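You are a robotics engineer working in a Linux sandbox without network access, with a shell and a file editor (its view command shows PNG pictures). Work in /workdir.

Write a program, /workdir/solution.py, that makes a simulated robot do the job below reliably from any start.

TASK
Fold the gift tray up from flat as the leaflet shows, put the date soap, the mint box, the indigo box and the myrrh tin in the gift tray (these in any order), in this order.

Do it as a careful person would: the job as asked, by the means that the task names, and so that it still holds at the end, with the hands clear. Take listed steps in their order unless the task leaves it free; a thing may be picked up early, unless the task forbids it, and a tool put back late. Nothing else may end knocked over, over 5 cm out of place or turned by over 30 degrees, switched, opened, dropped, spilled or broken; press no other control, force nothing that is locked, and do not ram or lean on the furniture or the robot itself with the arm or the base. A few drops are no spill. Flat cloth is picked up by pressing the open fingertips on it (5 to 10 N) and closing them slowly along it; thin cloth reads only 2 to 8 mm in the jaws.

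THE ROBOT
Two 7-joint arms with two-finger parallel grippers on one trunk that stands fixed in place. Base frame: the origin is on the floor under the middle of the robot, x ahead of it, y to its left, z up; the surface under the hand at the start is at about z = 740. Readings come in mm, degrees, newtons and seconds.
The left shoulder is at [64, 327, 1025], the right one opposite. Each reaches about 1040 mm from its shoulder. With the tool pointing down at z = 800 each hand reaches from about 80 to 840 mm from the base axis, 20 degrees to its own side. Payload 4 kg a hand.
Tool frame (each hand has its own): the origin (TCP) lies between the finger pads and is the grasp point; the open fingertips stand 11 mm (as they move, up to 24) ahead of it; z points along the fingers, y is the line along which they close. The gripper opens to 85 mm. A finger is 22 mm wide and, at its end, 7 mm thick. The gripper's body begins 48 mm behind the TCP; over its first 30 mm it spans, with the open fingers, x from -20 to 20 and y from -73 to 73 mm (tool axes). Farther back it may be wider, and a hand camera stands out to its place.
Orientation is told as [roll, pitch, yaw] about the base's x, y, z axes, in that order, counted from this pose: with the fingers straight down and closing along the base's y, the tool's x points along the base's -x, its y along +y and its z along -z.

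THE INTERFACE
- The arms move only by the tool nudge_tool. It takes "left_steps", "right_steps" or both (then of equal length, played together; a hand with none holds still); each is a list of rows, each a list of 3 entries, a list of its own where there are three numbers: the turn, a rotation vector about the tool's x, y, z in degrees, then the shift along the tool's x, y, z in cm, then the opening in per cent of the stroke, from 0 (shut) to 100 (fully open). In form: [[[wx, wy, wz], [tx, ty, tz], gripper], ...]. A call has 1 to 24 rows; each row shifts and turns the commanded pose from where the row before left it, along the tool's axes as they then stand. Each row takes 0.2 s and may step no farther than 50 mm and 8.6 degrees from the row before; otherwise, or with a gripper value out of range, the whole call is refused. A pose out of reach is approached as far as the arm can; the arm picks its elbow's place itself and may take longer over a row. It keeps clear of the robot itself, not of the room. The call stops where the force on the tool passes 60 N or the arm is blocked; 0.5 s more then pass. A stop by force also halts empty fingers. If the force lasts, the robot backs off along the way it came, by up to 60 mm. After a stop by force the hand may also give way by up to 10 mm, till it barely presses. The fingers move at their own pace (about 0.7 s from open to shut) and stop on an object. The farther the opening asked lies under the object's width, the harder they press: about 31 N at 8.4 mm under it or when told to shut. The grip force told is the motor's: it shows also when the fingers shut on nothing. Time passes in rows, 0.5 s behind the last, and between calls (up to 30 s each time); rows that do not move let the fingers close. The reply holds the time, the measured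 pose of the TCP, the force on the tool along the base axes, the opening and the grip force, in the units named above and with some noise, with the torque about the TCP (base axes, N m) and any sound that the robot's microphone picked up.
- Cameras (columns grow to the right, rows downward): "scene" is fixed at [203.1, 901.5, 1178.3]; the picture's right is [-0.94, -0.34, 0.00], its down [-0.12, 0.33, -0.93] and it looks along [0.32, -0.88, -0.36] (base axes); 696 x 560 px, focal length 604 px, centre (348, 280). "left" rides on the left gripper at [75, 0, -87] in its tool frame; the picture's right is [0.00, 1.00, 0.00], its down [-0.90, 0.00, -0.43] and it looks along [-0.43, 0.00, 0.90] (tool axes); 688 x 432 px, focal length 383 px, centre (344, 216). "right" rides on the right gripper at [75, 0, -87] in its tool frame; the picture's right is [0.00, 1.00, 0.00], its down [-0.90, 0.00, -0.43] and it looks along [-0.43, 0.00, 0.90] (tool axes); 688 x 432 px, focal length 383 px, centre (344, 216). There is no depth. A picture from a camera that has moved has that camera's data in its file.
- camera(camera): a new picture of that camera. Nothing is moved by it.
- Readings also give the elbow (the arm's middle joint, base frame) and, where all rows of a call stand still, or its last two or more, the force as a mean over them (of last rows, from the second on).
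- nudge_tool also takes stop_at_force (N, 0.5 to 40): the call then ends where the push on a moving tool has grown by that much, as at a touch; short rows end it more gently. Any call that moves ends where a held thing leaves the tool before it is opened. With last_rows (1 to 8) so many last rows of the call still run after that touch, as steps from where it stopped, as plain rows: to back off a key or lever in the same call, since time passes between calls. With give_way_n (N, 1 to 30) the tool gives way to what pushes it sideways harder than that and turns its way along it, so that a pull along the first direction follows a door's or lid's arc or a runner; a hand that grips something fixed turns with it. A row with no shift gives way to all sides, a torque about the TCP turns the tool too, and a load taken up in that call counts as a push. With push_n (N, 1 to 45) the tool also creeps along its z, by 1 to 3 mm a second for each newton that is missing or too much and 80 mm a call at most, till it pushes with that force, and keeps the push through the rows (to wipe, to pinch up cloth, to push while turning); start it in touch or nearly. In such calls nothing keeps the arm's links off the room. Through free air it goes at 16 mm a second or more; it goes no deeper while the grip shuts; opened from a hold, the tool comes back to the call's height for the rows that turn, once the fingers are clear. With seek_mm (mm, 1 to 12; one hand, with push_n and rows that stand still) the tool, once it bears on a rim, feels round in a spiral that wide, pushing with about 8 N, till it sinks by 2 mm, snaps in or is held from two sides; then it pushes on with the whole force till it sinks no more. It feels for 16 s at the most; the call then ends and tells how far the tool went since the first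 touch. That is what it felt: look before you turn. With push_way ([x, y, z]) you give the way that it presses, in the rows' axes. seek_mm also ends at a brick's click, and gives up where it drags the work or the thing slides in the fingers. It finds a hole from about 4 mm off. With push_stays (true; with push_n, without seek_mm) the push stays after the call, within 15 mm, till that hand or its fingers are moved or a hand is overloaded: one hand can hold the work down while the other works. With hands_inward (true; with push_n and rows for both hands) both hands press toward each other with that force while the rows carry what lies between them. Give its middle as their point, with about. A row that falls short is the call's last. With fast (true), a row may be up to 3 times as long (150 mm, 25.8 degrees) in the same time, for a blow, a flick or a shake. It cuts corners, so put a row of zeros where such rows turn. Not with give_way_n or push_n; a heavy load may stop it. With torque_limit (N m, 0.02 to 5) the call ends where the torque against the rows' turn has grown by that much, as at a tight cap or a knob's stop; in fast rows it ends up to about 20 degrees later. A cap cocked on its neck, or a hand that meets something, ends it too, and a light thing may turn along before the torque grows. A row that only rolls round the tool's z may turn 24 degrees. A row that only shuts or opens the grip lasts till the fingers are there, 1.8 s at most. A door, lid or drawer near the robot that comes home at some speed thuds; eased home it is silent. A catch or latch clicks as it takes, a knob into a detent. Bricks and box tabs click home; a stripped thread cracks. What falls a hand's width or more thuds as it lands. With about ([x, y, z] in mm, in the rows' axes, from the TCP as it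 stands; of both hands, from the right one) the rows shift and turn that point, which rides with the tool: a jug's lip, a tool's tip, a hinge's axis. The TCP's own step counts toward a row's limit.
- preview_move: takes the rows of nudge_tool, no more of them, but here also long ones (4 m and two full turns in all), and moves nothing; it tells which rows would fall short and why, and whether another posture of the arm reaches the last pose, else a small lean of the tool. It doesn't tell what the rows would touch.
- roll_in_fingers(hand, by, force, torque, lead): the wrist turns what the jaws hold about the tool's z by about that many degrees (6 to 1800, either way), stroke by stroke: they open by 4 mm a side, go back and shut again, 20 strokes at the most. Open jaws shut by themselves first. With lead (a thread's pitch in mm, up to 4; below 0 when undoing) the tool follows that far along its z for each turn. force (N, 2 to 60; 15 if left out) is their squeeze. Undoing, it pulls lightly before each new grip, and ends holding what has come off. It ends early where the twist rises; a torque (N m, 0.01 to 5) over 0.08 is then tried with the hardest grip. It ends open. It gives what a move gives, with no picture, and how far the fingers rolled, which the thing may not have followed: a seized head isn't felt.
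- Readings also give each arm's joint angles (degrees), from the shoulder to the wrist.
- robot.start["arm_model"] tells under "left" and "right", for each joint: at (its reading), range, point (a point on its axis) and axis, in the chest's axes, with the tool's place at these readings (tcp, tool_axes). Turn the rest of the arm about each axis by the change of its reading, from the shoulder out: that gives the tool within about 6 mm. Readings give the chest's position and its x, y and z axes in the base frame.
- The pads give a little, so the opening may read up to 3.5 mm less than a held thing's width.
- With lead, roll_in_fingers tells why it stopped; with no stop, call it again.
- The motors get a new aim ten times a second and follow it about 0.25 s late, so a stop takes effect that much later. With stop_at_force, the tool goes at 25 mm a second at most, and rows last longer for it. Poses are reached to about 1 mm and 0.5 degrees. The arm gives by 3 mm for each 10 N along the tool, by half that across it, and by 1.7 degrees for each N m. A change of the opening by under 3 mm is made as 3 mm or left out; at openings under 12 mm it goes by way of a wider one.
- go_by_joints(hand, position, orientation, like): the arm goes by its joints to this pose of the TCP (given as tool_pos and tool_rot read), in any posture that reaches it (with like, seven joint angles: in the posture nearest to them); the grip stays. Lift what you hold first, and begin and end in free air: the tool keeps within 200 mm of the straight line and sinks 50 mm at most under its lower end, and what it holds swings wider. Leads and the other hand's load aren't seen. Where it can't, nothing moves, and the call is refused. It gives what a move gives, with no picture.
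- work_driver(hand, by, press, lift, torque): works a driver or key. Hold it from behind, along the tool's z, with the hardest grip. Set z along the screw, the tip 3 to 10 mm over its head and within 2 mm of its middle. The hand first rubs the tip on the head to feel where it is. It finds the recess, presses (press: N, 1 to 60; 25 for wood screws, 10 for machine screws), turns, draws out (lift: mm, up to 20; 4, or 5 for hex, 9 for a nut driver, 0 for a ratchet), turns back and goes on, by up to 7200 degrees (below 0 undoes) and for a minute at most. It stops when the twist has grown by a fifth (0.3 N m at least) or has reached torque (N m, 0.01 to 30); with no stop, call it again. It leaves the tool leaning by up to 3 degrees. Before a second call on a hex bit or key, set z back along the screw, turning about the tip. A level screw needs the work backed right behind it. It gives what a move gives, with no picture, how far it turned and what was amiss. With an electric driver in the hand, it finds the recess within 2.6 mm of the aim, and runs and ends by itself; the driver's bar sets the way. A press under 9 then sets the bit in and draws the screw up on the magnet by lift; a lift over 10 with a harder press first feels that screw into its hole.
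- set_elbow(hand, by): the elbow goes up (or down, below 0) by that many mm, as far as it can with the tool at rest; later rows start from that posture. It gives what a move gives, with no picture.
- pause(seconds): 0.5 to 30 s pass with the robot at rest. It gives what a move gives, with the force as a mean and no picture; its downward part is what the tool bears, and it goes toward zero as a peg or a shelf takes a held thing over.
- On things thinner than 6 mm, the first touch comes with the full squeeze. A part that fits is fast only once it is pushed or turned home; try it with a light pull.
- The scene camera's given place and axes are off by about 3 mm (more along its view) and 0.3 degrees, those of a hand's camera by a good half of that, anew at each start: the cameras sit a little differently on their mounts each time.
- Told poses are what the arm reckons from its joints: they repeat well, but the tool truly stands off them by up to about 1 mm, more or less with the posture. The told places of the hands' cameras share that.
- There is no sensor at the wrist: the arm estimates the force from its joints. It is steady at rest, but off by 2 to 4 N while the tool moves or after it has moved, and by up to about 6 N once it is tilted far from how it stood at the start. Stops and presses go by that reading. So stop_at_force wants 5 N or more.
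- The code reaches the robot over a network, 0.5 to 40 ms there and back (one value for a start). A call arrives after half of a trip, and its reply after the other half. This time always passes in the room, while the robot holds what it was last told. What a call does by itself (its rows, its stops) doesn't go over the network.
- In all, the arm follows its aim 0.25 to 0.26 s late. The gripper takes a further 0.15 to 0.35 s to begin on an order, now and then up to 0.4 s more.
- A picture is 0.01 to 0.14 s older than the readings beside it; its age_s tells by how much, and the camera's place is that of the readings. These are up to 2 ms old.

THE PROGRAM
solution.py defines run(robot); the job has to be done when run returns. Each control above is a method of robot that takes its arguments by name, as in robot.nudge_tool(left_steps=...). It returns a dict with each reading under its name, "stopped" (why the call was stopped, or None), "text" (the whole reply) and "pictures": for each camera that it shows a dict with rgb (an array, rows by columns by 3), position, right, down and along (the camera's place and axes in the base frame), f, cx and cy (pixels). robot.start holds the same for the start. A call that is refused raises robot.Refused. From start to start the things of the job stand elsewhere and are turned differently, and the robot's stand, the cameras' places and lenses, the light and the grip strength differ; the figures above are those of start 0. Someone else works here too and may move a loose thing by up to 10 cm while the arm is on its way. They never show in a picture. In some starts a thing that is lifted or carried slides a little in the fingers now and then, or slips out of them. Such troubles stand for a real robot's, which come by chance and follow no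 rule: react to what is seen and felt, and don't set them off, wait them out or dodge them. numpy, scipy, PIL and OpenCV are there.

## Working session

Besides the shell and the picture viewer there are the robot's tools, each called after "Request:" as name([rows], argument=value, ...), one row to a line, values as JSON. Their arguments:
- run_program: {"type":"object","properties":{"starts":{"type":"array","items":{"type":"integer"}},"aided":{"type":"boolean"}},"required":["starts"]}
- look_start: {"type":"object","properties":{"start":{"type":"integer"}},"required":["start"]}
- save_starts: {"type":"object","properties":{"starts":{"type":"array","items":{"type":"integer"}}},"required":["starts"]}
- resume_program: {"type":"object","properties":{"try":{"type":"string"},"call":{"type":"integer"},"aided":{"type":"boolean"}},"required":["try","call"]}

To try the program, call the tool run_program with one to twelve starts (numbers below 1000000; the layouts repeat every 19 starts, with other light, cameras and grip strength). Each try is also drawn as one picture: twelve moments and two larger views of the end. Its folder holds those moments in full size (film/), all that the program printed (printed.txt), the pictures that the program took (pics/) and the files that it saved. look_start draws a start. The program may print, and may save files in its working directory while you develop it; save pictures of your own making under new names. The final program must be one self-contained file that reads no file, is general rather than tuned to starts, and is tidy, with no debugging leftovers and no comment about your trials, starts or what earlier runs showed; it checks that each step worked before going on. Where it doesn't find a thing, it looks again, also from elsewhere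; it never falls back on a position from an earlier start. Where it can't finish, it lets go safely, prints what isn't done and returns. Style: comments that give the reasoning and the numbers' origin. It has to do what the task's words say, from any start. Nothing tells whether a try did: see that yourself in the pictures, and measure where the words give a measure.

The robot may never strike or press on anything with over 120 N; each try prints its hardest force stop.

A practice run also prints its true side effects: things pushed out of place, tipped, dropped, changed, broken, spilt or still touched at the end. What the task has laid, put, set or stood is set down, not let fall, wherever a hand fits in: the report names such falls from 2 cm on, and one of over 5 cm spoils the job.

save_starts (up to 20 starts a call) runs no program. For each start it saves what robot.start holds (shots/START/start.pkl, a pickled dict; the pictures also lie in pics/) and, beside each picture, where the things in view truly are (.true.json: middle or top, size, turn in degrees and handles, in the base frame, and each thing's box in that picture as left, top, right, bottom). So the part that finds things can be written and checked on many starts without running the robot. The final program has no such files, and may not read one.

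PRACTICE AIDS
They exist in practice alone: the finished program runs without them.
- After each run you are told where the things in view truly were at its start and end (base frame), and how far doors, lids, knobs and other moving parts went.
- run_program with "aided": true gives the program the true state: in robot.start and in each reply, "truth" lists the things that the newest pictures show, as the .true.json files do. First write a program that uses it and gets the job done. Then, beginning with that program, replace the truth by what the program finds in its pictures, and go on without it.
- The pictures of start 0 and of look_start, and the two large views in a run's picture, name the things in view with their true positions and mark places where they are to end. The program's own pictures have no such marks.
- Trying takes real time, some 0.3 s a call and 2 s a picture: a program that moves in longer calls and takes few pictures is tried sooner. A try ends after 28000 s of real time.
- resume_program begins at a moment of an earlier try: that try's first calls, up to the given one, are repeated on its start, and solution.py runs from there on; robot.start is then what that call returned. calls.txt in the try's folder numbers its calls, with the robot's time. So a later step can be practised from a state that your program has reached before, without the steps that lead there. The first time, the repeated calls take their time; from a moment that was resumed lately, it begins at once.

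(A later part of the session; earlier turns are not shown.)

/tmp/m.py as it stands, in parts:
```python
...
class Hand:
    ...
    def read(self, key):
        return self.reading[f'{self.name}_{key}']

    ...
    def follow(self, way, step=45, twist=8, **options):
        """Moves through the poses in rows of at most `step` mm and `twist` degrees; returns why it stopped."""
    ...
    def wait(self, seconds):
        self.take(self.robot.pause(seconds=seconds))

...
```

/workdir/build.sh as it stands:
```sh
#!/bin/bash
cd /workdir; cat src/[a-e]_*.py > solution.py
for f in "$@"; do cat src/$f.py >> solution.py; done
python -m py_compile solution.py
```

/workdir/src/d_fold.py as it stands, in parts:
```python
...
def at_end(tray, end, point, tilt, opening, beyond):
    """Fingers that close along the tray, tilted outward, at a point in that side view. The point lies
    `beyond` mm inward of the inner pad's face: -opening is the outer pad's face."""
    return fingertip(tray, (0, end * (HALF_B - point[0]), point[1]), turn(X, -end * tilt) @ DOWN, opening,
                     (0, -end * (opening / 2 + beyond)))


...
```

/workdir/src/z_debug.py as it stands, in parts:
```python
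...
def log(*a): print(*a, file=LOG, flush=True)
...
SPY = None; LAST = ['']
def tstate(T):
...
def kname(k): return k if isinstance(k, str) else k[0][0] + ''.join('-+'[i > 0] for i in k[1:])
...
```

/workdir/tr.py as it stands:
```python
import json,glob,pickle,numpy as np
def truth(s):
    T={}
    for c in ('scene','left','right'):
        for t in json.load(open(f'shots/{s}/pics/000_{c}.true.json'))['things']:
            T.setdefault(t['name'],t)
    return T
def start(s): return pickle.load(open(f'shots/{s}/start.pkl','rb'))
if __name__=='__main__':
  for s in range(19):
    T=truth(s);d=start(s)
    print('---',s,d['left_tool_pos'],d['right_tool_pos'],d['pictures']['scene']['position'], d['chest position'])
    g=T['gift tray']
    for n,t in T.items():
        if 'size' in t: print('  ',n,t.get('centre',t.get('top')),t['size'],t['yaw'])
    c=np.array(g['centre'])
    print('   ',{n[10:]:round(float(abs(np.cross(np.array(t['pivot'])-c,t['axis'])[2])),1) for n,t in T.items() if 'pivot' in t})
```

```bash
cd /workdir && cat src/c_hand.py
```

```text
# ---------------------------------------------------------------- moving

Pose = namedtuple('Pose', 'at axes opening')     # of the TCP; the opening in mm
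OPEN = 85.0
CAMERA = np.array([75.0, 0, -87])                # in the tool frame (task text)
POSTURE = [-10, 30, -45, 83, 21, 76, 144]        # elbow up and outward; the arms' angles mirror each other


def tip_ahead(opening):
    """How far the fingertips stand ahead of the TCP: they swing on 57 mm links, from 24 mm to 11 mm."""
    return np.sqrt(57 ** 2 - (opening / 2 - 6) ** 2) - 32.8


def fingertip(frame, tip, axes=DOWN, opening=0.0, offset=(0, 0)):
    """The pose that puts the point `offset` (tool x, y) of the fingertips' plane at `tip` of the frame."""
    axes = frame.axes @ axes
    return Pose(frame.world(tip) - axes @ [*offset, tip_ahead(opening)], axes, opening)


def camera_pose(eye, pitch, yaw=0):
    """The pose that puts the camera at `eye`. It looks 25 degrees ahead of the fingers, less the pitch."""
    axes = turn(Z, yaw) @ turn(Y, pitch) @ DOWN
    return Pose(eye - axes @ CAMERA, axes, OPEN)


def shifted(pose, shift):
    return pose._replace(at=pose.at + shift)


def arc(pose_at, start, stop, step=6):
    return [pose_at(t) for t in np.linspace(start, stop, int(abs(stop - start) / step) + 2)]


class Hand:
    def __init__(self, robot, name):
        self.robot, self.name, self.side = robot, name, 1 if name == 'left' else -1
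        self.reading, self.fix, self.clicks, self.carrying = robot.start, np.zeros(6), 0, False
        self.shoulder = np.add(robot.start['chest position'], robot.start['arm_model'][name]['point'][1])
        self.aim = self.measured(OPEN)
        self.rest = camera_pose(np.array([330, self.side * 300, TABLE + 520]), 16)

    def read(self, key):
        return self.reading[f'{self.name}_{key}']

    def measured(self, opening):
        axes = Rotation.from_euler('xyz', self.read('tool_rot'), degrees=True).as_matrix() @ DOWN
        return Pose(np.array(self.read('tool_pos'), float), axes, opening)

    def sync(self):
        self.aim = self.measured(self.aim.opening)

    def take(self, reply):
        self.reading = reply
        self.clicks += sum(line.count('click') for line in reply['text'].splitlines() if 'heard' in line)
        return reply['stopped']

    def reaches(self, *poses):
        """The wrist lies 310 mm behind the TCP and can be 243 to 735 mm from the shoulder; keep 20 in hand."""
        return all(263 < np.linalg.norm(p.at - 310 * p.axes[:, 2] - self.shoulder) < 715 for p in poses)

    def follow(self, way, step=45, twist=8, **options):
        """Moves through the poses in rows of at most `step` mm and `twist` degrees; returns why it stopped."""
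        todo = []
        for a, b in zip([self.aim] + way, way):
            spin = Rotation.from_matrix(a.axes.T @ b.axes).as_rotvec(degrees=True)
            count = int(max(np.linalg.norm(b.at - a.at) / step, np.linalg.norm(spin) / twist, 1e-9) - 1e-9) + 1
            todo += [Pose(a.at + (b.at - a.at) * t, a.axes @ turn(spin, t), b.opening)
                     for t in np.arange(1, count + 1) / count]
        while todo:
            part, todo = todo[:24], todo[24:]
            rows = [[Rotation.from_matrix(a.axes.T @ b.axes).as_rotvec(degrees=True).tolist(),
                     (a.axes.T @ (b.at - a.at) / 10).tolist(), float(b.opening / OPEN * 100)]
                    for a, b in zip([self.aim] + part, part)]
            why = self.take(self.robot.nudge_tool(**{f'{self.name}_steps': rows}, **options))
            self.aim = part[-1]
            if why or 'push_n' in options:
                self.sync()
            if why and 'left the tool' in why and not self.carrying:
                # Coming off the card reads like a lost load; go on from the nearest row.
                nearest = np.argmin([np.linalg.norm(p.at - self.aim.at) for p in part])
                return self.follow(part[min(nearest + 1, len(part) - 1):] + todo, step, twist, **options)
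            if why:
                return why
        return None

    def travel(self, pose, step=45):
        """Through free air. After a push the arm's aim lies deeper than it reads, so it may take two goes."""
        for _ in range(3):
            self.sync()
            why = self.follow([pose], step)
            if why:
                raise Trouble(f'the {self.name} hand was stopped: {why}')
            self.sync()
            if np.linalg.norm(self.aim.at - pose.at) < 4 and np.trace(self.aim.axes.T @ pose.axes) > 2.997:
                return
        raise Trouble(f'the {self.name} hand does not reach {pose.at.round()}')

    def feel(self, way, force=20, step=10):
        """A slow move near things that should meet little resistance."""
        if self.follow(way, step, 5, stop_at_force=force):
            raise Trouble(f'the {self.name} hand met something at {self.aim.at.round()}')

    def come_down(self, pose, height=90):
        self.travel(shifted(pose, height * Z))
        self.feel([pose], 12, step=20)

    def grip(self, opening):
        self.follow([self.aim._replace(opening=opening)])

    def rise(self, height=130, step=45):
        self.sync()
        self.travel(shifted(self.aim, max(TABLE + height - self.aim.at[2], 0) * Z), step)

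    def wait(self, seconds):
        self.take(self.robot.pause(seconds=seconds))

    def retire(self):
        """Back to its own side, high above the table, and into the usual posture."""
        self.sync()
        if np.linalg.norm(self.aim.at - self.rest.at) < 5:
            return
        if self.aim.at[2] < TABLE + 125:
            self.rise()
        self.follow([self.rest])
        try:
            self.take(self.robot.go_by_joints(
                hand=self.name, position=self.rest.at.tolist(), like=POSTURE,
                orientation=Rotation.from_matrix(self.rest.axes @ DOWN).as_euler('xyz', degrees=True).tolist()))
        except self.robot.Refused:
            pass        # the posture that it has will do
        self.sync()

    def press(self, frame, a, b, axes=DOWN, force=20, opening=OPEN):
        """Sets both fingertips on the card and leaves them pressing. Two points keep it from turning."""
        def tips(height):
            return fingertip(frame, (a, b, height), axes, opening)
        self.travel(tips(110))
        self.feel([tips(14)], 12, step=20)
        if not self.follow([tips(-5)], 5, stop_at_force=6):
            raise Trouble('the card is not under the fingers')
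        self.follow([self.aim] * 4, push_n=force, push_stays=True, push_way=(-self.aim.axes[2]).tolist())

    def view(self, pose=None):
        if pose:
            self.travel(pose)
        return View(self.robot.camera(camera=self.name)['pictures'][self.name], self.fix)
```

```bash
cd /workdir && cat src/d_fold.py
```

```text
# ---------------------------------------------------------------- poses for folding

def under_wall(tray, side, angle, lean, out=0.0, length=51, hinge=None):
    """Shut fingers at the free edge of a long wall that stands at `angle`, 55 mm right of its middle.

    The wall's edge rests on the leaning fingers' flank, 15 mm from their tip; once the wall is steeper
    than they are, their tip pushes its outer face. `hinge` and `length` name another crease and edge."""
    axes = turn(Y, side * np.interp(angle, [100, 140], [lean, 0])) @ DOWN
    along, outer = side * cos(angle) * X + sin(angle) * Z, side * sin(angle) * X - cos(angle) * Z
    tip = np.array([side * HALF_A if hinge is None else hinge, -55, 1]) + outer + side * out * X
    if angle < 90 - lean:
        tip += length * along + 15 * axes[:, 2]
    else:
        tip += min(42, length - 15 + (angle - 90 + lean) / 5) * along
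    if side > 0 and angle < 90:      # the far wall has the table under it
        tip[2] = max(tip[2], 2 + 22 * sin(lean))
    return fingertip(tray, tip, axes, offset=(11 * side, 0))


def behind_ear(tray, side, end, angle):
    """Shut fingers (22 by 15 mm) against the outer face of an ear at `angle`, 38 mm from its crease."""
    along, outer = -side * sin(angle) * X + end * cos(angle) * Y, side * cos(angle) * X + end * sin(angle) * Y
    tip = [side * HALF_A, end * 103, 24] + 38 * along + (1 + 11 * abs(outer[0]) + 7.5 * abs(outer[1])) * outer
    return fingertip(tray, tip, turn(X, -end * np.interp(angle, [60, 120], [0, 10])) @ DOWN)


def tipping(tray, end, angle, opening=0.0):
    """The grip on the far long wall, 45 mm from one end, with the tray tipped about that end's crease."""
    tip, crease = turn(X, -end * angle), np.array([0, end * HALF_B, 0])
    return fingertip(tray, crease + tip @ [HALF_A, -end * 45, 18], tip @ turn(Z, end * 90) @ DOWN, opening)


def on_flap(outer, top, slope, length, off=1.0):
    """A point of an end flap in side view: (inward from the floor's crease, height). The outer wall stands
    at `outer`, the top strip is folded by `top`, the inner wall slopes by `slope` from flat; the point
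    lies `length` along the inner wall and `off` to its outer side."""
    def way(angle):
        return np.array([-cos(angle), sin(angle)])
    return [0, 1] + OUTER * way(outer) + TOP * way(outer + top) + length * way(slope) + off * way(slope - 90)


def at_end(tray, end, point, tilt, opening, beyond):
    """Fingers that close along the tray, tilted outward, at a point in that side view. The point lies
    `beyond` mm inward of the inner pad's face: -opening is the outer pad's face."""
    return fingertip(tray, (0, end * (HALF_B - point[0]), point[1]), turn(X, -end * tilt) @ DOWN, opening,
                     (0, -end * (opening / 2 + beyond)))


# ---------------------------------------------------------------- the job

class Job:
    def __init__(self, robot):
        self.hands = {1: Hand(robot, 'left'), -1: Hand(robot, 'right')}
        self.tray, self.edge, self.bare, self.items, self.packed = None, None, None, {}, {}
        self.overbend = 150.0

    def note(self, *what):
        pass

    @property
    def frame(self):
        return frame_of(self.tray)

    # ------------------------------------------------------------ looking

    def rest(self):
        for hand in sorted(self.hands.values(), key=lambda h: -h.aim.at[2]):
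            hand.retire()

    def vantages(self):
        """Pairs of views of the whole table, from one place after another."""
        self.rest()
        yield [hand.view() for hand in self.hands.values()]
        for x, y, height, pitch in ((450, 280, 520, 0), (380, 460, 480, 16), (400, 150, 480, 5), (560, 380, 440, 0)):
            views = []
            for hand in self.hands.values():
                views.append(hand.view(camera_pose(np.array([x, hand.side * y, TABLE + height]), pitch)))
                hand.retire()
            yield views

    def track(self, views, doubt=()):
        """Updates the tray's state from these views; the creases in `doubt` may be at any angle."""
        def fit(state):
            for key in doubt:
                state = {**state, key: scan_crease(views, state, key, range(-30, 135, 5))}
            spread = {key: 1.5 if abs(state[key]) < 3 else 7 for key in FLAT}
            spread.update({key: 12 for key in FLAT if key[0] == 'ear' and state['wall', key[1]] > 45})
            return fit_outline([(v, v.red) for v in views], tray_faces, state, dict(spread, x=10, y=10, yaw=5), 0.2)
        state, share, error = fit(self.tray)
        if share < 0.8:
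            moved = search_tray(views, self.tray, 128, self.tray['yaw'] + np.arange(-44, 45, 4))
            state, share, error = max((state, share, error), fit(moved), key=lambda result: result[1])
        self.note('track', state, share, error)
        if share < 0.55 or max(error['x'], error['y']) > 3:
            raise Trouble('the tray is not to be seen')
        self.tray = state

    def look(self, hand, doubt=()):
        """A close look at the half of the tray on this hand's side, clear of the other hand."""
        view = hand.view(camera_pose(self.frame.world((-40, hand.side * 150, 260)), 16, self.edge.yaw))
        self.track([view], doubt)
        return view

    def survey(self):
        """Finds the tray and every item that is not packed yet, and at first the table's edge."""
        seen, found, located = [], {}, False
        wanted = [name for name in SIZES if name not in self.packed]
        for views in self.vantages():
            seen += views
            self.edge = self.edge or find_edge(seen)
            if not self.edge:
                continue
            for name in wanted:
                found[name] = max([found.get(name, (None, 0))] + [find_item(v, name, self.edge) for v in views],
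                                  key=lambda result: result[1])
            if self.tray is None and len(seen) < 4:
                continue        # the first look around needs the far half of the table too
            if self.tray is None:
                self.tray = search_tray(seen, dict(FLAT, x=500, y=0, yaw=0), 320, range(-90, 90, 4))
                self.bare = bare_table(seen)
            try:
                located = located or not self.track(seen)
            except Trouble:
                continue
            if all(found[name][0] for name in wanted):
                break
        self.items.update({name: state for name, (state, _) in found.items() if state})
        self.note('survey', found)
        missing = [name for name in wanted if not found.get(name, [None])[0]] + ['tray'] * (not located)
        if missing:
            raise Trouble(f'cannot find the {", ".join(missing)}')

    def calibrate(self):
        """The cameras sit up to some 3 mm off. Seen with the hand turned three ways, the flat blank can only
        agree with itself if that error is taken out; this also places the table's edge finely."""
        views = []
        for hand in self.hands.values():
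            for yaw, b in ((0, 150), (80, 40), (160, 0)):
                facing = self.tray['yaw'] + hand.side * yaw
                eye = self.frame.world((0, hand.side * b, 260)) - 40 * turn(Z, facing)[:, 0]
                views.append((hand.side, hand.view(camera_pose(eye, 16, facing))))
            hand.retire()
        sides = {id(view): side for side, view in views}

        def faces(state, view):
            view.mount(np.array([state[sides[id(view)], i] for i in range(6)], float))
            return tray_faces(state, view)
        spread = {(side, i): error for side in SIGNS for i, error in enumerate((2, 2, 3, 0.2, 0.2, 0.2))}
        state, share, _ = fit_outline([(v, v.red) for _, v in views], faces, {**self.tray, **dict.fromkeys(spread, 0)},
                                      dict(spread, x=10, y=10, yaw=5), 0.2, spacing=20)
        if share < 0.7:
            raise Trouble('the views of the blank do not agree')
        for side, hand in self.hands.items():
            hand.fix = np.array([state[side, i] for i in range(6)], float)
        self.tray = {key: state[key] for key in self.tray}
        self.edge = find_edge([v for _, v in views[::3]]) or self.edge
        self.note('calibrated', self.tray, share)

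    # ------------------------------------------------------------ sliding the card

    def overhang(self):
        """How far the near wall should jut over the table's edge: 14 mm, less where the gap to the robot's
        plate is so narrow that the finger, 24 mm as it leans, needs its share."""
        return np.clip(0.62 * (self.edge.world((0, -55, 0))[0] - PLATE - 24), 8, 14)

    def edge_site(self):
        return Frame(*self.edge.world((HALF_A + WALL - self.overhang(), 0, 0))[:2], self.edge.yaw)

    def inner_site(self):
        """For the ends the hands lean outward; nearer than x = 390 the wrists would come too near the shoulders."""
        site = self.edge_site()
        return Frame(*site.world((max(390 - site.origin[0], 0), 0, 0))[:2], site.yaw)

    def slide_way(self, goal):
        """Frames from where the blank lies to the goal. A blank that must turn first comes toward the robot, as
        far as the edge allows, so that its corners do not swing into the leaflet behind it."""
        start, end, way = self.edge.local(self.frame.origin), self.edge.local(goal.origin), [self.frame]
        skew = wrap(self.tray['yaw'] - goal.yaw)
        outline = np.vstack(tray_panels(dict(self.tray, x=0, y=0, yaw=0)))
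        for t in np.linspace(1, 0, int(abs(skew) / 6) + 2) if abs(skew) > 6 else [0]:
            extent = (outline @ turn(Z, skew * t)[0]).max() - outline[:, 0].max()
            a = min(end[0] + extent, max(start[0], end[0]))
            way.append(Frame(*self.edge.world((a, end[1] + (start[1] - end[1]) * t, 0))[:2], goal.yaw + skew * t))
        return way

    def slide(self, goal, within):
        """Drags the card under two fingertips till the middle of its near wall's right half is `within` mm.

        A panel bears on its corners, and the floor's lie too far apart for two fingers to turn it. So the flat
        blank is taken by the end wall that has the longer way, and turns about the other one. It lags behind
        the fingers, by about a sixth of a turn: hence 25 degrees at a time, and a look after each."""
        rim = (-HALF_A - WALL, -55, 0)
        for _ in range(9):
            a, b, _ = goal.local(self.frame.world(rim)) - rim
            if abs(a) < within and abs(b) < 25 and abs(wrap(self.tray['yaw'] - goal.yaw)) < within + 1:
                return
            way = [frame for frame in self.slide_way(goal) if abs(frame.yaw - self.tray['yaw']) < 28]
            flat = self.tray['wall', -1] < 25
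            for end in sorted(SIGNS, key=lambda e: -abs(way[0].local(way[-1].world((0, 132 * e, 0)))[0])):
                hand, b = self.hands[end], 132 * end * flat
                poses = [fingertip(f, (0, b, 0), turn(Z, 90 * end * flat + (f.yaw - way[0].yaw) / 8) @ DOWN, OPEN)
                         for f in way]
                if hand.reaches(*poses):
                    break
            self.hands[-end].retire()
            hand.press(way[0], 0, b, turn(Z, 90 * end * flat) @ DOWN, force=18)
            hand.follow([shifted(p, (hand.aim.at[2] - p.at[2]) * Z) for p in poses[1:]], 12, 3, push_n=18)
            hand.rise()
            self.tray.update(x=way[-1].origin[0], y=way[-1].origin[1], yaw=way[-1].yaw)
            self.look(hand)
        raise Trouble('the card does not slide to its place')

    def hold(self, end, a=0, **how):
        """One hand holds the floor down while the hand at `end` looks at the tray: pressing shifts it a little."""
        worker, holder = self.hands[end], self.hands[-end]
        before = self.frame
        holder.press(before, a, -end * 43, **how)
        self.look(worker)
        if np.linalg.norm(before.origin - self.frame.origin) > 15:
            raise Trouble('the tray has moved')
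        return worker, holder

    def hold_at_edge(self, a, **how):
        """Holds the blank with its near wall jutting out; returns also how far off it the finger can come down."""
        self.slide(self.edge_site(), 2 if self.overhang() < 14 else 3)
        self.hands[-1].retire()
        worker, holder = self.hold(-1, a, **how)
        rim = self.frame.world((-HALF_A - WALL, -55, 0))
        room = rim[0] - PLATE - 24         # what the leaning finger leaves of the gap
        self.note('rim', -self.edge.local(rim)[0], room)
        if self.edge.local(rim)[0] > -6.5 or room < 3:
            raise Trouble('the near wall does not jut out as it should')
        return worker, holder, 6 + min(room / 2, 6)

    # ------------------------------------------------------------ folding

    def start_far_wall(self):
        """A fingertip cannot get under card that lies on the table. So the far wall is held flat while the rest
        of the blank is lifted by its jutting edge; the crease keeps a third of that, and the wall stands up."""
        while self.tray['wall', 1] < 12:
            worker, holder, out = self.hold_at_edge(88, axes=turn(Y, 20) @ DOWN, force=15)

            def finger(angle, out=0.0):
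                return under_wall(self.frame, -1, angle, 20, out, length=2 * HALF_A + 51, hinge=HALF_A)
            worker.come_down(finger(0, out))
            worker.follow([finger(0)], 6)
            worker.follow(arc(finger, 0, 60, 4) + arc(finger, 60, 18, 5) + [finger(18, 30)])
            worker.rise()
            holder.rise()
            self.tray['wall', 1] = 20.0
            self.look(worker, [('wall', 1)])
            if self.tray['wall', 1] < 12:
                raise Trouble('the far wall stays flat')

    def fold_wall(self, side):
        """Card springs back, so the wall is bent far beyond upright and kept there; it must stay within a few
        degrees of upright, or the end flaps will not pass the ears."""
        if self.tray['wall', side] > 87:
            return
        if side < 0 and self.tray['wall', side] < 25:
            worker, holder, out = self.hold_at_edge(28)
        else:
            (worker, holder), out = self.hold(-1, -28 * side), 12

        def finger(angle, out=0.0):
            return under_wall(self.frame, side, angle, 20 if side < 0 else 12, out)
        for _ in range(4):
            start = max(self.tray['wall', side] - 7, 0)
            worker.come_down(finger(start, out), 100)
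            worker.follow([finger(start)], 6)
            worker.follow(arc(finger, start, self.overbend))
            worker.wait(8)
            worker.follow(arc(finger, self.overbend, 60, 8))
            worker.rise()
            self.tray.update({('wall', side): 88.0, ('ear', side, -1): -12.0, ('ear', side, 1): -12.0})
            self.look(worker, [('wall', side)])
            rest, out = self.tray['wall', side], 12
            if rest > 87:
                holder.rise()
                return
            if rest < 45:
                break
            self.overbend = min(self.overbend + 91 - rest, 164)
        raise Trouble(f'a long wall stays at {rest:.0f} degrees')

    def fold_ears(self, end):
        """Swings both ears of one end inward, again well beyond their place."""
        sides = [side for side in SIGNS if self.tray['ear', side, end] < 60]
        if not sides:
            return
        worker, holder = self.hold(end)
        for side in sides:
            def finger(angle):
                return behind_ear(self.frame, side, end, angle)
            worker.come_down(finger(-58))
            worker.follow(arc(finger, -58, 150, 10))
            worker.wait(5)
            worker.follow(arc(finger, 150, 55, 10))
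            worker.rise()
            self.tray['ear', side, end] = 85.0
        self.look(worker, [('ear', side, end) for side in sides])
        holder.rise()
        if min(self.tray['ear', side, end] for side in sides) < 60:
            raise Trouble('an ear still stands out')

    def start_flap(self, end):
        """Tips the tray onto one end, so that the table bends the flap there; it stays up by some 20 degrees."""
        hand = self.hands[end]
        self.look(hand)
        hand.come_down(tipping(self.frame, end, 0, 38), 75)
        hand.grip(0)
        if not 0.8 < hand.read('opening') < 5:
            raise Trouble('the wall is not between the fingers')
        hand.follow(arc(lambda t: tipping(self.frame, end, t), 0, 52, 5))
        hand.wait(2)
        hand.follow(arc(lambda t: tipping(self.frame, end, t), 52, 0, 5))
        hand.grip(38)
        hand.rise()
        self.tray['outer', end] = 20.0
        self.look(hand, [('outer', end)])
        if self.tray['outer', end] < 12:
            raise Trouble('the end flap stays flat')

    def break_flap(self, hand, end):
        """Stands the flap up between the fingers, pinches it just below its top strip and bends it there:
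        pushed further out, it would only give at the floor, where the lever is longest."""
        def fork(angle, tilt, opening, depth, out=0):
            point = on_flap(angle, 0, angle, 48.3) + depth * np.array([sin(tilt), -cos(tilt)]) - [out, 0]
            return at_end(self.frame, end, point, tilt, opening, -opening)

        def pinched(outer, top, opening=0):
            return at_end(self.frame, end, on_flap(outer, top, outer + top, -5.7, 0), 90 - outer - top, opening, -opening / 2)
        start = min(self.tray['outer', end], 30)
        hand.come_down(fork(start, 30, 34, 20, out=42), 70)
        hand.feel([fork(*p) for p in ((start, 30, 34, 20), (35, 25, 34, 22), (50, 20, 34, 24), (65, 12, 30, 26),
                                      (78, 6, 24, 28), (88, 2, 18, 28), (89, 0, 18, 40), (89, 0, 18, 54))]
                  + [pinched(89, 0, 10)])
        hand.grip(0)
        self.note('pinched', hand.read('opening'))
        if not 0.8 < hand.read('opening') < 5:
            raise Trouble('the end flap is not between the fingers')
        hand.feel([pinched(*p) for p in ((75, 15), (60, 30), (45, 45), (30, 62), (18, 80), (12, 88))], 25)
        hand.wait(6)
        hand.feel([pinched(20, 70), pinched(26, 55)])
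        hand.grip(26)
        hand.sync()
        hand.travel(shifted(hand.aim, -70 * hand.aim.axes[:, 2]))
        hand.rise(160)
        self.tray.update({('outer', end): 25.0, ('top', end): 47.0})
        self.look(hand, [('top', end)])
        if self.tray['top', end] + self.tray['inner', end] < 30:
            raise Trouble('the end flap does not bend at its top')

    def roll_flap(self, hand, end):
        """The inner finger's back leads the inner wall over and down, while the outer finger brings the outer
        wall up; the last of it is the same finger's pad, as the fingers straddle the double wall."""
        def fork(outer, slope, tilt, opening, out=0):
            point = on_flap(outer, min(slope - outer - 5, 90), slope, 38) - [out, 0]
            return at_end(self.frame, end, point, tilt, opening, 7 if slope + tilt < 180 else 0)
        hand.come_down(fork(26, 75, 30, 46, out=25), 70)
        hand.feel([fork(*p) for p in ((26, 75, 30, 46), (42, 100, 30, 46), (55, 122, 32, 46), (66, 140, 35, 46),
                                      (78, 156, 35, 47), (88, 170, 33, 47))])
        hand.feel([fork(90, *p) for p in ((185, 22, 46), (200, 12, 42), (215, 4, 37), (230, 0, 31), (245, 0, 23))], 25)
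        self.note('rolled')

    def lock_flap(self, hand, end):
        """Squeezes the double wall till its tabs stand over the slots, then presses its top till they click."""
        def astride(opening, height=16):
            return at_end(self.frame, end, (-1.5, height), 0, opening, -opening)
        hand.clicks = 0
        for _ in range(3):
            # The tabs drag on the floor, and a pad that bears on the wall presses them down: ease off if it jams.
            for _ in range(3):
                for opening in (18, 14, 11, 8):
                    hand.follow([astride(opening)])
                    jammed = hand.read('opening') > opening + 3.5
                    self.note('squeeze', opening, hand.read('opening'))
                    if jammed:
                        break
                else:
                    hand.grip(0)
                    self.note('shut', hand.read('opening'))
                hand.follow([astride(25)] * 3)
                if not jammed:
                    break
            hand.rise(100)
            hand.travel(at_end(self.frame, end, (2.5, 62), 0, 0, 0))
            hand.follow([at_end(self.frame, end, (2.5, 46), 0, 0, 0)], 3, stop_at_force=10)
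            hand.wait(1)
            self.note('pressed', hand.clicks)
            hand.rise(100)
            if hand.clicks >= 2:
                return
            hand.come_down(astride(40), 60)
        raise Trouble('the tabs do not click')

    def close_end(self, end):
        if self.tray['inner', end] > 75:
            return
        if self.tray['outer', end] < 12:
            self.start_flap(end)
        worker, holder = self.hold(end, opening=60)
        if self.tray['top', end] + self.tray['inner', end] < 30:
            self.break_flap(worker, end)
        self.roll_flap(worker, end)
        self.lock_flap(worker, end)
        holder.rise()
        self.tray.update({(part, end): 90.0 for part in ('outer', 'top', 'inner')})
        self.tray.update({('ear', side, end): 90.0 for side in SIGNS})
        self.look(worker, [('outer', end)])
        if self.tray['outer', end] < 80:
            raise Trouble('the end has sprung open')
```

```bash
cd /workdir && cat src/e_pack.py src/z_debug.py src/x_trial.py mkstate.py; head -c 1500 src/y_state.py
```

```text
    # ------------------------------------------------------------ carrying

    def footprint(self, name, state=None):
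        return item_faces(name, state or self.items[name])[0]

    def gap(self, points, but):
        """How far these points are from the other items, at the least."""
        gaps = [-cv2.pointPolygonTest(self.footprint(name)[:, :2].astype(np.float32), (float(x), float(y)), True)
                for name in self.items if name != but for x, y, _ in points]
        return min(gaps, default=np.inf)

    def grasps(self, name):
        """Ways to take the item from above, the best first: (hand, yaw of the hand, lean, width in the jaws)."""
        item, (length, width, _), ways = self.items[name], SIZES[name], []
        hand = self.hands[1 if item['y'] > 0 else -1]
        turns = range(-90, 91, 30) if name == TIN else [wrap(item['yaw'], 90) + t for t in (-90, 0, 90)]
        for yaw in (t for t in turns if -50 < hand.side * t < 100):
            size = width if abs(wrap(yaw - item['yaw'])) < 45 else length
            frame = Frame(item['x'], item['y'], yaw)
            room = self.gap(frame.world([(a, b * (size / 2 + 22), 0) for a in (-11, 11) for b in SIGNS]), name)
            for lean in (0, -10, 10, -20, 20, -30, 30):
                pose = grasp_pose(name, frame, lean, size)
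                if hand.reaches(pose, shifted(pose, 80 * Z), shifted(pose, -130 * pose.axes[:, 2])):
                    ways.append((abs(yaw) / 60 + abs(lean) / 12 + max(8 - room, 0), hand, yaw, lean, size))
        if not ways:
            raise Trouble(f'the {name} is out of reach')
        return min(ways, key=lambda way: way[0])[1:]

    def pick(self, name):
        """Takes the item, after a last look from just above it. Returns the hand, and the hand's pose for any
        frame in which the item is to stand."""
        for _ in range(4):
            hand, yaw, lean, size = self.grasps(name)
            self.hands[-hand.side].retire()
            before = self.items[name]
            pose = grasp_pose(name, Frame(before['x'], before['y'], yaw), lean, size)
            seen, _ = find_item(hand.view(shifted(pose, -130 * pose.axes[:, 2])._replace(opening=OPEN)), name, self.edge)
            self.note('close look', name, seen, yaw, lean)
            if not seen:
                self.survey()
                continue
            self.items[name] = seen
            skew = 0 if name == TIN else wrap(seen['yaw'] - yaw, 90)
            if np.hypot(seen['x'] - before['x'], seen['y'] - before['y']) < 15 and abs(skew) < 15:
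                break
        else:
            raise Trouble(f'the {name} is not to be seen from near')
        if name != TIN:
            size = SIZES[name][1 if abs(wrap(yaw + skew - seen['yaw'])) < 45 else 0]
        pose = grasp_pose(name, Frame(seen['x'], seen['y'], yaw + skew), lean, size)._replace(opening=size + 28)
        hand.travel(shifted(pose, -55 * pose.axes[:, 2]))
        hand.feel([pose], 10)
        hand.grip(size - 6)
        self.note('gripped', name, size, hand.read('opening'), hand.read('grip_force'))
        if abs(hand.read('opening') - size) > 4.5 or hand.read('grip_force') < 8:
            hand.grip(size + 28)
            raise Trouble(f'the {name} is not between the fingers')
        hand.carrying = True
        return hand, yaw + skew, lambda frame: grasp_pose(name, frame, lean, size)._replace(opening=size - 6)

    def carry(self, hand, pose, height):
        """Up, across at that height (by way of the table's front half, clear of the leaflet), over the place."""
        hand.sync()
        start, end = shifted(hand.aim, height * Z), shifted(pose, height * Z)
        way = [start, end]
        behind = self.edge.local(start.at)[0] - 270
        if behind > 0:
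            way.insert(1, shifted(start, -behind * self.edge.axes[:, 0]))
        for stop in way:
            hand.travel(stop, step=25)

    def set_down(self, hand, pose):
        """Lowers the item till it bears, lets go and withdraws. It may have slid down in the fingers."""
        touched = hand.follow([shifted(pose, -6 * Z)], 10, stop_at_force=6)
        early = hand.aim.at[2] - pose.at[2]
        self.note('set down', touched, early, hand.read('opening'))
        if touched and 'left the tool' in touched:
            raise Trouble('it slipped out of the fingers')
        if early > 24:
            raise Trouble('it came down on something')
        hand.carrying = False
        hand.grip(pose.opening + 20)
        hand.rise()

    def zone(self):
        """The distance from all that folding sweeps over, as a map like the one of the bare table."""
        parts = []
        if self.tray['wall', 1] < 45:
            way = self.slide_way(self.edge_site())
            for a, b in zip(way, way[1:]):
                for t in np.linspace(0, 1, 12):
                    x, y, _ = a.origin + t * (b.origin - a.origin)
                    parts += tray_panels(dict(FLAT, x=x, y=y, yaw=a.yaw + t * wrap(b.yaw - a.yaw)))
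        for site in (self.edge_site(), self.inner_site()):
            # Half sizes: the flaps; the fingers that roll them; those at the ears; those at the long walls.
            for a, b in ((70, 215), (45, 295), (122, 168), (155, 75)):
                parts.append(site.world([(-a, -b, 0), (a, -b, 0), (a, b, 0), (-a, b, 0)]))
        swept = silhouette([(p[:, :2] - MAP_CORNER)[:, ::-1] / MAP_STEP for p in parts], self.bare.shape)
        return cv2.distanceTransform(np.uint8(swept == 0), cv2.DIST_L2, 5) * MAP_STEP

    def make_room(self):
        """Sets aside the items that stand in the way of the folding."""
        for name in self.items:
            zone = self.zone()
            outline = np.vstack([self.footprint(name), self.footprint(name).mean(0)])
            if map_coordinates(zone, ((outline[:, :2] - MAP_CORNER) / MAP_STEP).T, order=1, mode='nearest').min() > 12:
                continue
            hand, yaw, pose_in = self.pick(name)
            here = frame_of(self.items[name]).origin
            cells = np.argwhere((zone > 65) & (self.bare > 55))[::3] * MAP_STEP + MAP_CORNER
            spots = sorted((np.append(c, TABLE) for c in cells), key=lambda spot: np.linalg.norm(spot - here))
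            for spot in spots:
                pose = pose_in(Frame(*spot[:2], yaw))
                if 55 < self.edge.local(spot)[0] < 300 and self.gap([spot], name) > 85 and hand.reaches(pose) \
                        and 290 < np.linalg.norm((spot - hand.shoulder)[:2]) < 640:
                    break
            else:
                self.set_down(hand, hand.aim)
                raise Trouble(f'there is no free place for the {name}')
            crowded = self.gap(np.linspace(here, spot, 30), name) < 55 or self.tray['wall', 1] > 45
            self.carry(hand, pose, 65 if crowded else 15)
            self.set_down(hand, pose)
            self.items[name].update(x=spot[0], y=spot[1])
            hand.retire()

    def pack(self, name):
        """Two rows of two: 62 mm apart across the tray and 84 mm along it, where the fingers need room."""
        hand, _, pose_in = self.pick(name)
        free = [slot for slot in ((31, 42), (-31, 42), (31, -42), (-31, -42)) if slot not in self.packed.values()]
        slot = max(free, key=lambda s: hand.side * s[1])
        pose = shifted(pose_in(Frame(*self.frame.world((*slot, 0))[:2], self.tray['yaw'])), 2 * Z)
        self.carry(hand, pose, 66)
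        self.set_down(hand, pose)
        self.packed[name] = slot
        self.items.pop(name)
        hand.retire()

    # ------------------------------------------------------------ the whole

    def attempt(self, what, step, *args):
        for _ in range(3):
            try:
                self.survey()
                return step(*args)
            except Trouble as trouble:
                print(f'{what}: {trouble}')
                self.note('trouble')
                raise
        raise Trouble(what)

    def to_edge(self):
        self.make_room()
        self.slide(self.edge_site(), 8)
        self.rest()
        self.calibrate()

    def work(self):
        self.attempt('edge', self.to_edge)
        self.attempt('start far wall', self.start_far_wall)
        for side in SIGNS:
            self.attempt('wall', self.fold_wall, side)
        self.attempt('inner', lambda: self.slide(self.inner_site(), 12))
        for end in SIGNS:
            self.attempt('ears', self.fold_ears, end)
        for end in SIGNS:
            self.attempt('end', self.close_end, end)
        for name in SIZES:
            self.attempt(name, self.pack, name)
        self.survey()


def grasp_pose(name, frame, lean, size):
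    """Pads 22 mm down the item's sides, 10 mm over the table at least; a lean is about the closing line."""
    axes = turn(Y, lean) @ DOWN
    tips = max(SIZES[name][2] - 22, 10)
    return fingertip(frame, (tips + 10) * Z + 10 * axes[:, 2], axes, size)


def run(robot):
    Job(robot).work()


# ======== debug only
import pickle, traceback, time
np.set_printoptions(suppress=True, precision=1, linewidth=200)
LOG = open('log.txt', 'w')
def log(*a): print(*a, file=LOG, flush=True)
class Spy:
    def __init__(s, r, n=0):
        s.r, s.n, s.truth, s.Refused, s.start, s.t, s.all = r, n, {}, r.Refused, r.start, 0, {}
    def __getattr__(s, k):
        def call(**kw):
            out = getattr(s.r, k)(**kw); s.n += 1; s.t = out.get('time_s', s.t)
            if out.get('truth'):
                s.truth = {t['name']: t for t in out['truth']}
                if k == 'camera': s.all[s.n] = s.truth
            if out.get('stopped') and 'as was asked' not in out['stopped'] and ('left the tool' not in out['stopped'] or 'track' not in LAST[0] and 'close' in LAST[0] or 'grip' in LAST[0]): log('   STOP', s.n, out['stopped'][:150])
            for l in out['text'].split('\n'):
                if not l.startswith(('left', 'right', 'chest', 'time', 'stop')) and k != 'camera': log('   TEXT', s.n, l[:200])
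            return out
        return call
SPY = None; LAST = ['']
def tstate(T):
    g = T.get('gift tray')
    if not g: return {}
    st = dict(x=g['centre'][0], y=g['centre'][1], yaw=g['yaw'] % 180 - 90); F = frame_of(st)
    for n, t in T.items():
        if 'now' in t:
            a, b, _ = F.local(t['pivot']); a, b = int(np.sign(a)), int(np.sign(b))
            st[('ear', a, b) if 'ear' in n else ('outer', b) if 'outer' in n else ('top', b) if 'top' in n else ('inner', b) if 'inner' in n else ('wall', a)] = t['now']
    return st
def kname(k): return k if isinstance(k, str) else k[0][0] + ''.join('-+'[i > 0] for i in k[1:])
def show(st, T):
    return ' '.join(f"{kname(k)}={v:.{1 if isinstance(k, str) else 0}f}" + (f"/{T[k]:.0f}" if k in T else '') for k, v in st.items() if isinstance(k, str) or abs(v) > 3.5 or abs(T.get(k, 0)) > 3.5)
def note(self, tag, *w):
    LAST[0] = tag; T = tstate(SPY.truth); h = f'[{SPY.n} {SPY.t:.0f}s] {tag}'
    if tag == 'track': log(h, show(w[0], T), f"q={w[1]:.2f} e={w[2]['x']:.1f},{w[2]['y']:.1f}")
    elif tag == 'calibrated': log(h, show(w[0], T), round(w[1], 2), *[x.fix.round(2).tolist() for x in self.hands.values()], self.edge.origin, round(self.edge.yaw, 2))
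    elif tag == 'survey': log(h, *[f"{n[:4]} {s['x']:.0f},{s['y']:.0f} {q:.2f}" for n, (s, q) in w[0].items() if s])
    elif tag == 'close look':
        t = SPY.truth.get(w[0], {}); log(h, w[0], w[1] and np.array([w[1]['x'], w[1]['y'], w[1]['yaw']]), t.get('centre'), t.get('yaw'), t.get('tilt'), np.array(w[2:]))
    else: log(h, *[round(float(x), 1) if isinstance(x, float) else str(x)[:40] for x in w], '|', ' '.join(f'{kname(k)}={v:.0f}' for k, v in T.items() if isinstance(k, str) or abs(v) > 3.5), '| F', *[np.round(x.read('contact_force')).astype(int) for x in self.hands.values()])
    if tag in ('track', 'survey', 'calibrated'):
        SAVED[SPY.n] = dict(tray=dict(self.tray if tag != 'track' else w[0]), edge=self.edge and (*self.edge.origin[:2], self.edge.yaw), items={k: dict(v) for k, v in self.items.items()}, packed=dict(self.packed), fix={s: x.fix for s, x in self.hands.items()})
SAVED = {}
Job.note = note
_run = run
def run(robot):
    global SPY
    SPY = Spy(robot)
    try: _run(SPY)
    except Exception:
        log(traceback.format_exc()); print(traceback.format_exc()[-300:])
    finally:
        pickle.dump((SPY.all, SAVED), open('truth.pkl', 'wb'))
def trial(J):
    J.tray.update(x=320.7,y=-4.4,yaw=0.7); Job.to_edge=lambda s:None; J.work()
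import sys,glob,pickle,numpy as np
from tr import start
run=glob.glob(f'runs/{sys.argv[1]}*')[0]; n=int(sys.argv[2])
_,S=pickle.load(open(run+'/truth.pkl','rb')); k=max(i for i in S if i<=(int(sys.argv[3]) if len(sys.argv)>3 else n)); s=S[k]
f=lambda d:{a:round(float(b),2) for a,b in d.items()}
open('src/y_state.py','w').write(f'''
def restore(robot):
    global SPY
    robot.start.setdefault('arm_model',{ {h:{'point':v['point']} for h,v in start(0)['arm_model'].items() if h in('left','right')} })
    SPY=Spy(robot,{n}); J=Job(SPY)
    J.tray={f(s['tray'])}; J.edge=Frame(*{[float(x) for x in s['edge']]}); J.items={ {a:f(b) for a,b in s['items'].items()} }; J.packed={s['packed']}
    for k,v in { {a:b.round(3).tolist() for a,b in s['fix'].items()} }.items(): J.hands[k].fix=np.array(v); J.hands[k].aim=J.hands[k].measured(min(85,J.hands[k].read('opening')))
    b=np.zeros((200,370),np.uint8); b[10:190,35:335]=1; J.bare=cv2.distanceTransform(b,cv2.DIST_L2,5)*4
    return J
def run(robot):
    try: trial(restore(robot))
    except Exception:
        log(traceback.format_exc()); print(traceback.format_exc()[-200:])
    finally: pickle.dump((SPY.all, SAVED), open('truth.pkl', 'wb'))
''')
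print('state from',k)

def restore(robot):
    global SPY
    robot.start.setdefault('arm_model',{'left': {'point': [[60.0, 330.0, -128.4], [64.2, 326.6, 0.0], [159.7, 434.3, 153.6], [246.3, 543.2, 311.4], [379.1, 385.8, 344.2], [448.4, 307.1, 358.7], [448.3, 307.1, 191.3]]}, 'right': {'point': [[60.0, -330.0, -128.4], [60.1, -335.4, 0.0], [172.5, -339.3, 177.9], [281.3, -331.9, 357.9], [441.9, -202.3, 328.0], [525.2, -138.9, 311.7], [525.3, -138.5, 144.3]]}})
    SPY=Spy(robot,95); J=Job(SPY)
    J.tray={('wall', -1): 2.57, ('outer', -1): 0.61, ('top', -1): 0.74, ('inner', -1): 0.76, ('ear', -1, -1): 0.24, ('ear', -1, 1): 0.63, ('wall', 1): 2.81, ('outer', 1): 0.7, ('top', 1): 0.44, ('inner', 1): 0.42, ('ear', 1, -1): 1.64, ('ear', 1, 1): 0.74, 'x': 320.75, 'y': -4.49, 'yaw': 0.73}; J.edge=Frame(*[207.61378064528856, 0.0, -1.9112773162613381]); J.items={'date soap': {'x': 510.75, 'y': 266.68, 'z': 0.0, 'yaw': 23.8}, 'mint box': {'x': 351.15, 'y': 359.33, 'z': 0.0, 'yaw': 11.48}, 'indigo box': {'x': 509.58, 'y': -348.71, 'z': 0.0, 'yaw': 49.28}, 'myrrh tin': {'x': 295.69, 'y': -398.02, 'z': 0.0, 'yaw': -0.0}}; J.packed={}
    for k,v in {1: [-0.989, -1.261, -0.015, -0.066, -0.029, -0.075], -1: [0.435, 0.207, -2.163, 0.006, 0.02, 0.123]}.items(): J.hands[k].fix=np.array(v); J.hands[k].aim=J.hands[k].measured(min(85,J.hands[k].read('opening')))
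    b=np.zeros((200,370),np.uint8); b[10:190,35:335]=1; J.bare=cv2.distanceTransform(b,cv2.DIST_L2,5)*4
    return J
def run(robot):
    try: trial(restore(r
```

```bash
cd /workdir && ls runs/039_start11; tail -40 runs/039_start11/log.txt | cut -c1-230; sed -n 335,385p runs/039_start11/calls.txt | cut -c1-160; ls runs/ | tail -15
```

```text
calls.txt
film
film.png
log.txt
pics
printed.txt
solution.py
truth.pkl
[340 622s] track w-=86/86 o-=21 e--=94/88 e-+=87/86 w+=89/89 e+-=78/82 e++=84/84 x=386.0/386 y=-8.3/-8 yaw=-1.5/-1 q=0.90 e=0.6,0.4
[344 637s] pinched 2.0 | x=386 y=-8 yaw=-1 o-=87 e--=89 e+-=89 e-+=86 e++=84 w-=86 w+=85 | F [-4  1 19] [-1  0  0]
[352 653s] track w-=86/86 o-=25 t-=46/47 e--=93/89 e-+=87/86 w+=84/85 e+-=78/81 e++=84/84 x=386.5/386 y=-6.7/-8 yaw=-1.5/-1 q=0.95 e=0.5,0.5
[356 667s] rolled | x=387 y=-8 yaw=-1 t-=103 i-=48 o-=90 e+-=90 e--=90 e-+=86 e++=84 w+=86 w-=86 | F [-4  1 19] [ 1 -1  3]
[358 669s] squeeze 18 18.7 | x=387 y=-8 yaw=-1 t-=103 i-=58 o-=90 e+-=90 e--=90 e-+=86 e++=84 w+=86 w-=86 | F [-4  1 19] [2 0 0]
[359 670s] squeeze 14 17.3 | x=387 y=-8 yaw=-1 t-=100 i-=63 o-=89 e+-=90 e--=90 e-+=86 e++=84 w+=86 w-=86 | F [-4  1 19] [3 2 1]
[360 672s] squeeze 11 16.0 | x=387 y=-8 yaw=-2 t-=95 i-=70 o-=89 e+-=90 e--=90 e-+=86 e++=84 w+=86 w-=86 | F [-4  1 19] [2 3 2]
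[362 674s] squeeze 18 18.4 | x=387 y=-8 yaw=-2 i-=61 t-=100 o-=90 e--=90 e+-=90 e-+=86 e++=84 w+=86 w-=86 | F [-4  1 19] [-2  0  0]
[363 675s] squeeze 14 17.3 | x=387 y=-8 yaw=-1 i-=66 t-=98 o-=89 e--=90 e+-=90 e-+=86 e++=84 w+=86 w-=86 | F [-4  1 19] [-2  1  0]
[364 676s] squeeze 11 15.6 | x=387 y=-8 yaw=-1 i-=75 t-=91 o-=89 e--=90 e+-=90 e-+=86 e++=84 w+=86 w-=86 | F [-4  1 19] [-2  3  0]
[366 679s] squeeze 18 18.0 | x=387 y=-8 yaw=-1 i-=66 t-=96 o-=90 e+-=90 e--=90 e-+=86 e++=84 w+=86 w-=86 | F [-4  1 19] [ 1 -2  0]
[367 680s] squeeze 14 16.7 | x=387 y=-8 yaw=-1 i-=69 t-=96 o-=90 e+-=90 e--=90 e-+=86 e++=84 w+=86 w-=86 | F [-4  1 19] [1 0 0]
[368 681s] squeeze 11 15.0 | x=387 y=-8 yaw=-1 i-=77 t-=90 o-=89 e--=90 e+-=90 e-+=86 e++=84 w+=86 w-=86 | F [-4  1 19] [2 2 2]
[374 689s] pressed 0 | x=387 y=-8 yaw=-1 i-=15 t-=102 e--=89 e+-=84 o-=34 e++=84 e-+=86 w+=88 w-=86 | F [-4  1 19] [ 0 -5  4]
[377 693s] trouble | x=387 y=-8 yaw=-1 i-=41 e--=89 t-=77 e+-=85 o-=47 e-+=86 e++=84 w+=87 w-=86 | F [-4  1 19] [ 0 -1  3]
Traceback (most recent call last):
  File "solution.py", line 1154, in run
    try: trial(restore(robot))
         ~~~~~^^^^^^^^^^^^^^^^
  File "solution.py", line 1159, in trial
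    J.tray.update(x=320.7,y=-4.4,yaw=0.7); Job.to_edge=lambda s:None; J.work()
                                                                      ~~~~~~^^
  File "solution.py", line 1074, in work
    self.attempt('end', self.close_end, end)
    ~~~~~~~~~~~~^^^^^^^^^^^^^^^^^^^^^^^^^^^^
  File "solution.py", line 1052, in attempt
    return step(*args)
  File "solution.py", line 901, in close_end
    self.lock_flap(worker, end)
    ~~~~~~~~~~~~~~^^^^^^^^^^^^^
  File "solution.py", line 889, in lock_flap
    hand.come_down(astride(40), 60)
    ~~~~~~~~~~~~~~^^^^^^^^^^^^^^^^^
  File "solution.py", line 452, in come_down
    self.feel([pose], 12, step=20)
    ~~~~~~~~~^^^^^^^^^^^^^^^^^^^^^
  File "solution.py", line 448, in feel
    raise Trouble(f'the {self.name} hand met something at {self.aim.at.round()}')
<run_path>.Trouble: the right hand met something at [384. -92. 815.]

335 614.5 s nudge_tool
336 618.8 s nudge_tool
337 620.3 s nudge_tool
338 621.6 s nudge_tool
339 622.4 s nudge_tool
340 622.4 s camera
341 624.0 s nudge_tool
342 627.3 s nudge_tool
343 635.8 s nudge_tool
344 637.1 s nudge_tool
345 640.4 s nudge_tool
346 646.9 s pause
347 648.3 s nudge_tool
348 649.4 s nudge_tool
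349 650.5 s nudge_tool
350 651.4 s nudge_tool
351 653.0 s nudge_tool
352 653.0 s camera
353 654.6 s nudge_tool
354 658.0 s nudge_tool
355 663.9 s nudge_tool
356 667.2 s nudge_tool
357 668.5 s nudge_tool
358 669.2 s nudge_tool
359 670.4 s nudge_tool
360 671.6 s nudge_tool
361 672.8 s nudge_tool
362 674.0 s nudge_tool
363 675.2 s nudge_tool
364 676.4 s nudge_tool
365 677.6 s nudge_tool
366 678.8 s nudge_tool
367 680.0 s nudge_tool
368 681.3 s nudge_tool
369 682.4 s nudge_tool
370 683.3 s nudge_tool
371 684.5 s nudge_tool
372 685.2 s nudge_tool
373 687.2 s nudge_tool
374 688.7 s pause
375 689.5 s nudge_tool
376 690.7 s nudge_tool
377 692.6 s nudge_tool
029_start0
030_start0
031_start0
032_start0
033_start0
033_start11
033_start13
033_start14
033_start16
033_start3
035_start11
036_start11
037_start11
038_start11
039_start11
```

View /workdir/start0/pics/000_scene.png

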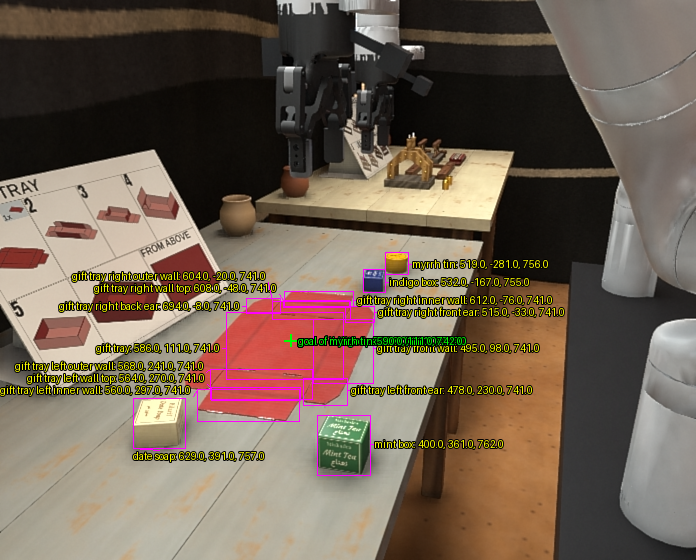

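```bash
cd /workdir && python mkstate.py 039 356 && cat > src/x_trial.py <<'EOF'
def tl(tag,h):
    T=tstate(SPY.truth); log(SPY.n,tag,'w=%.1f g=%.0f'%(h.read('opening'),h.read('grip_force')),' '.join(f'{kname(k)}={T[k]:.1f}' for k in T if not isinstance(k,str) and k[0] in('outer','top','inner') and k[1]==h.side),'z=%.1f'%(SPY.truth['gift tray']['centre'][2]),np.round(h.read('contact_force')))
def trial(J):
    end=-1; hand=J.hands[end]; J.tray.update(x=386.8,y=-7.5)
    def astride(opening, height=16, tilt=0, u=-1.5):
        return at_end(J.frame, end, (u, height), tilt, opening, -opening)
    for w,h in ((20,14),(16,14),(13,15),(11,17),(9,19),(6,21),(0,23)):
        hand.follow([astride(w,h)]); tl(f'sq {w} {h}',hand)
    hand.wait(1); tl('wait',hand)
    hand.follow([astride(25,20)]*3); tl('open',hand)
    for w,h in ((14,14),(11,15),(8,16),(0,17)):
        hand.follow([astride(w,h)]); tl(f'sq {w} {h}',hand)
    hand.follow([astride(25,20)]*3); tl('open',hand)
EOF
./build.sh z_debug y_state x_trial
```

```text
state from 352
```

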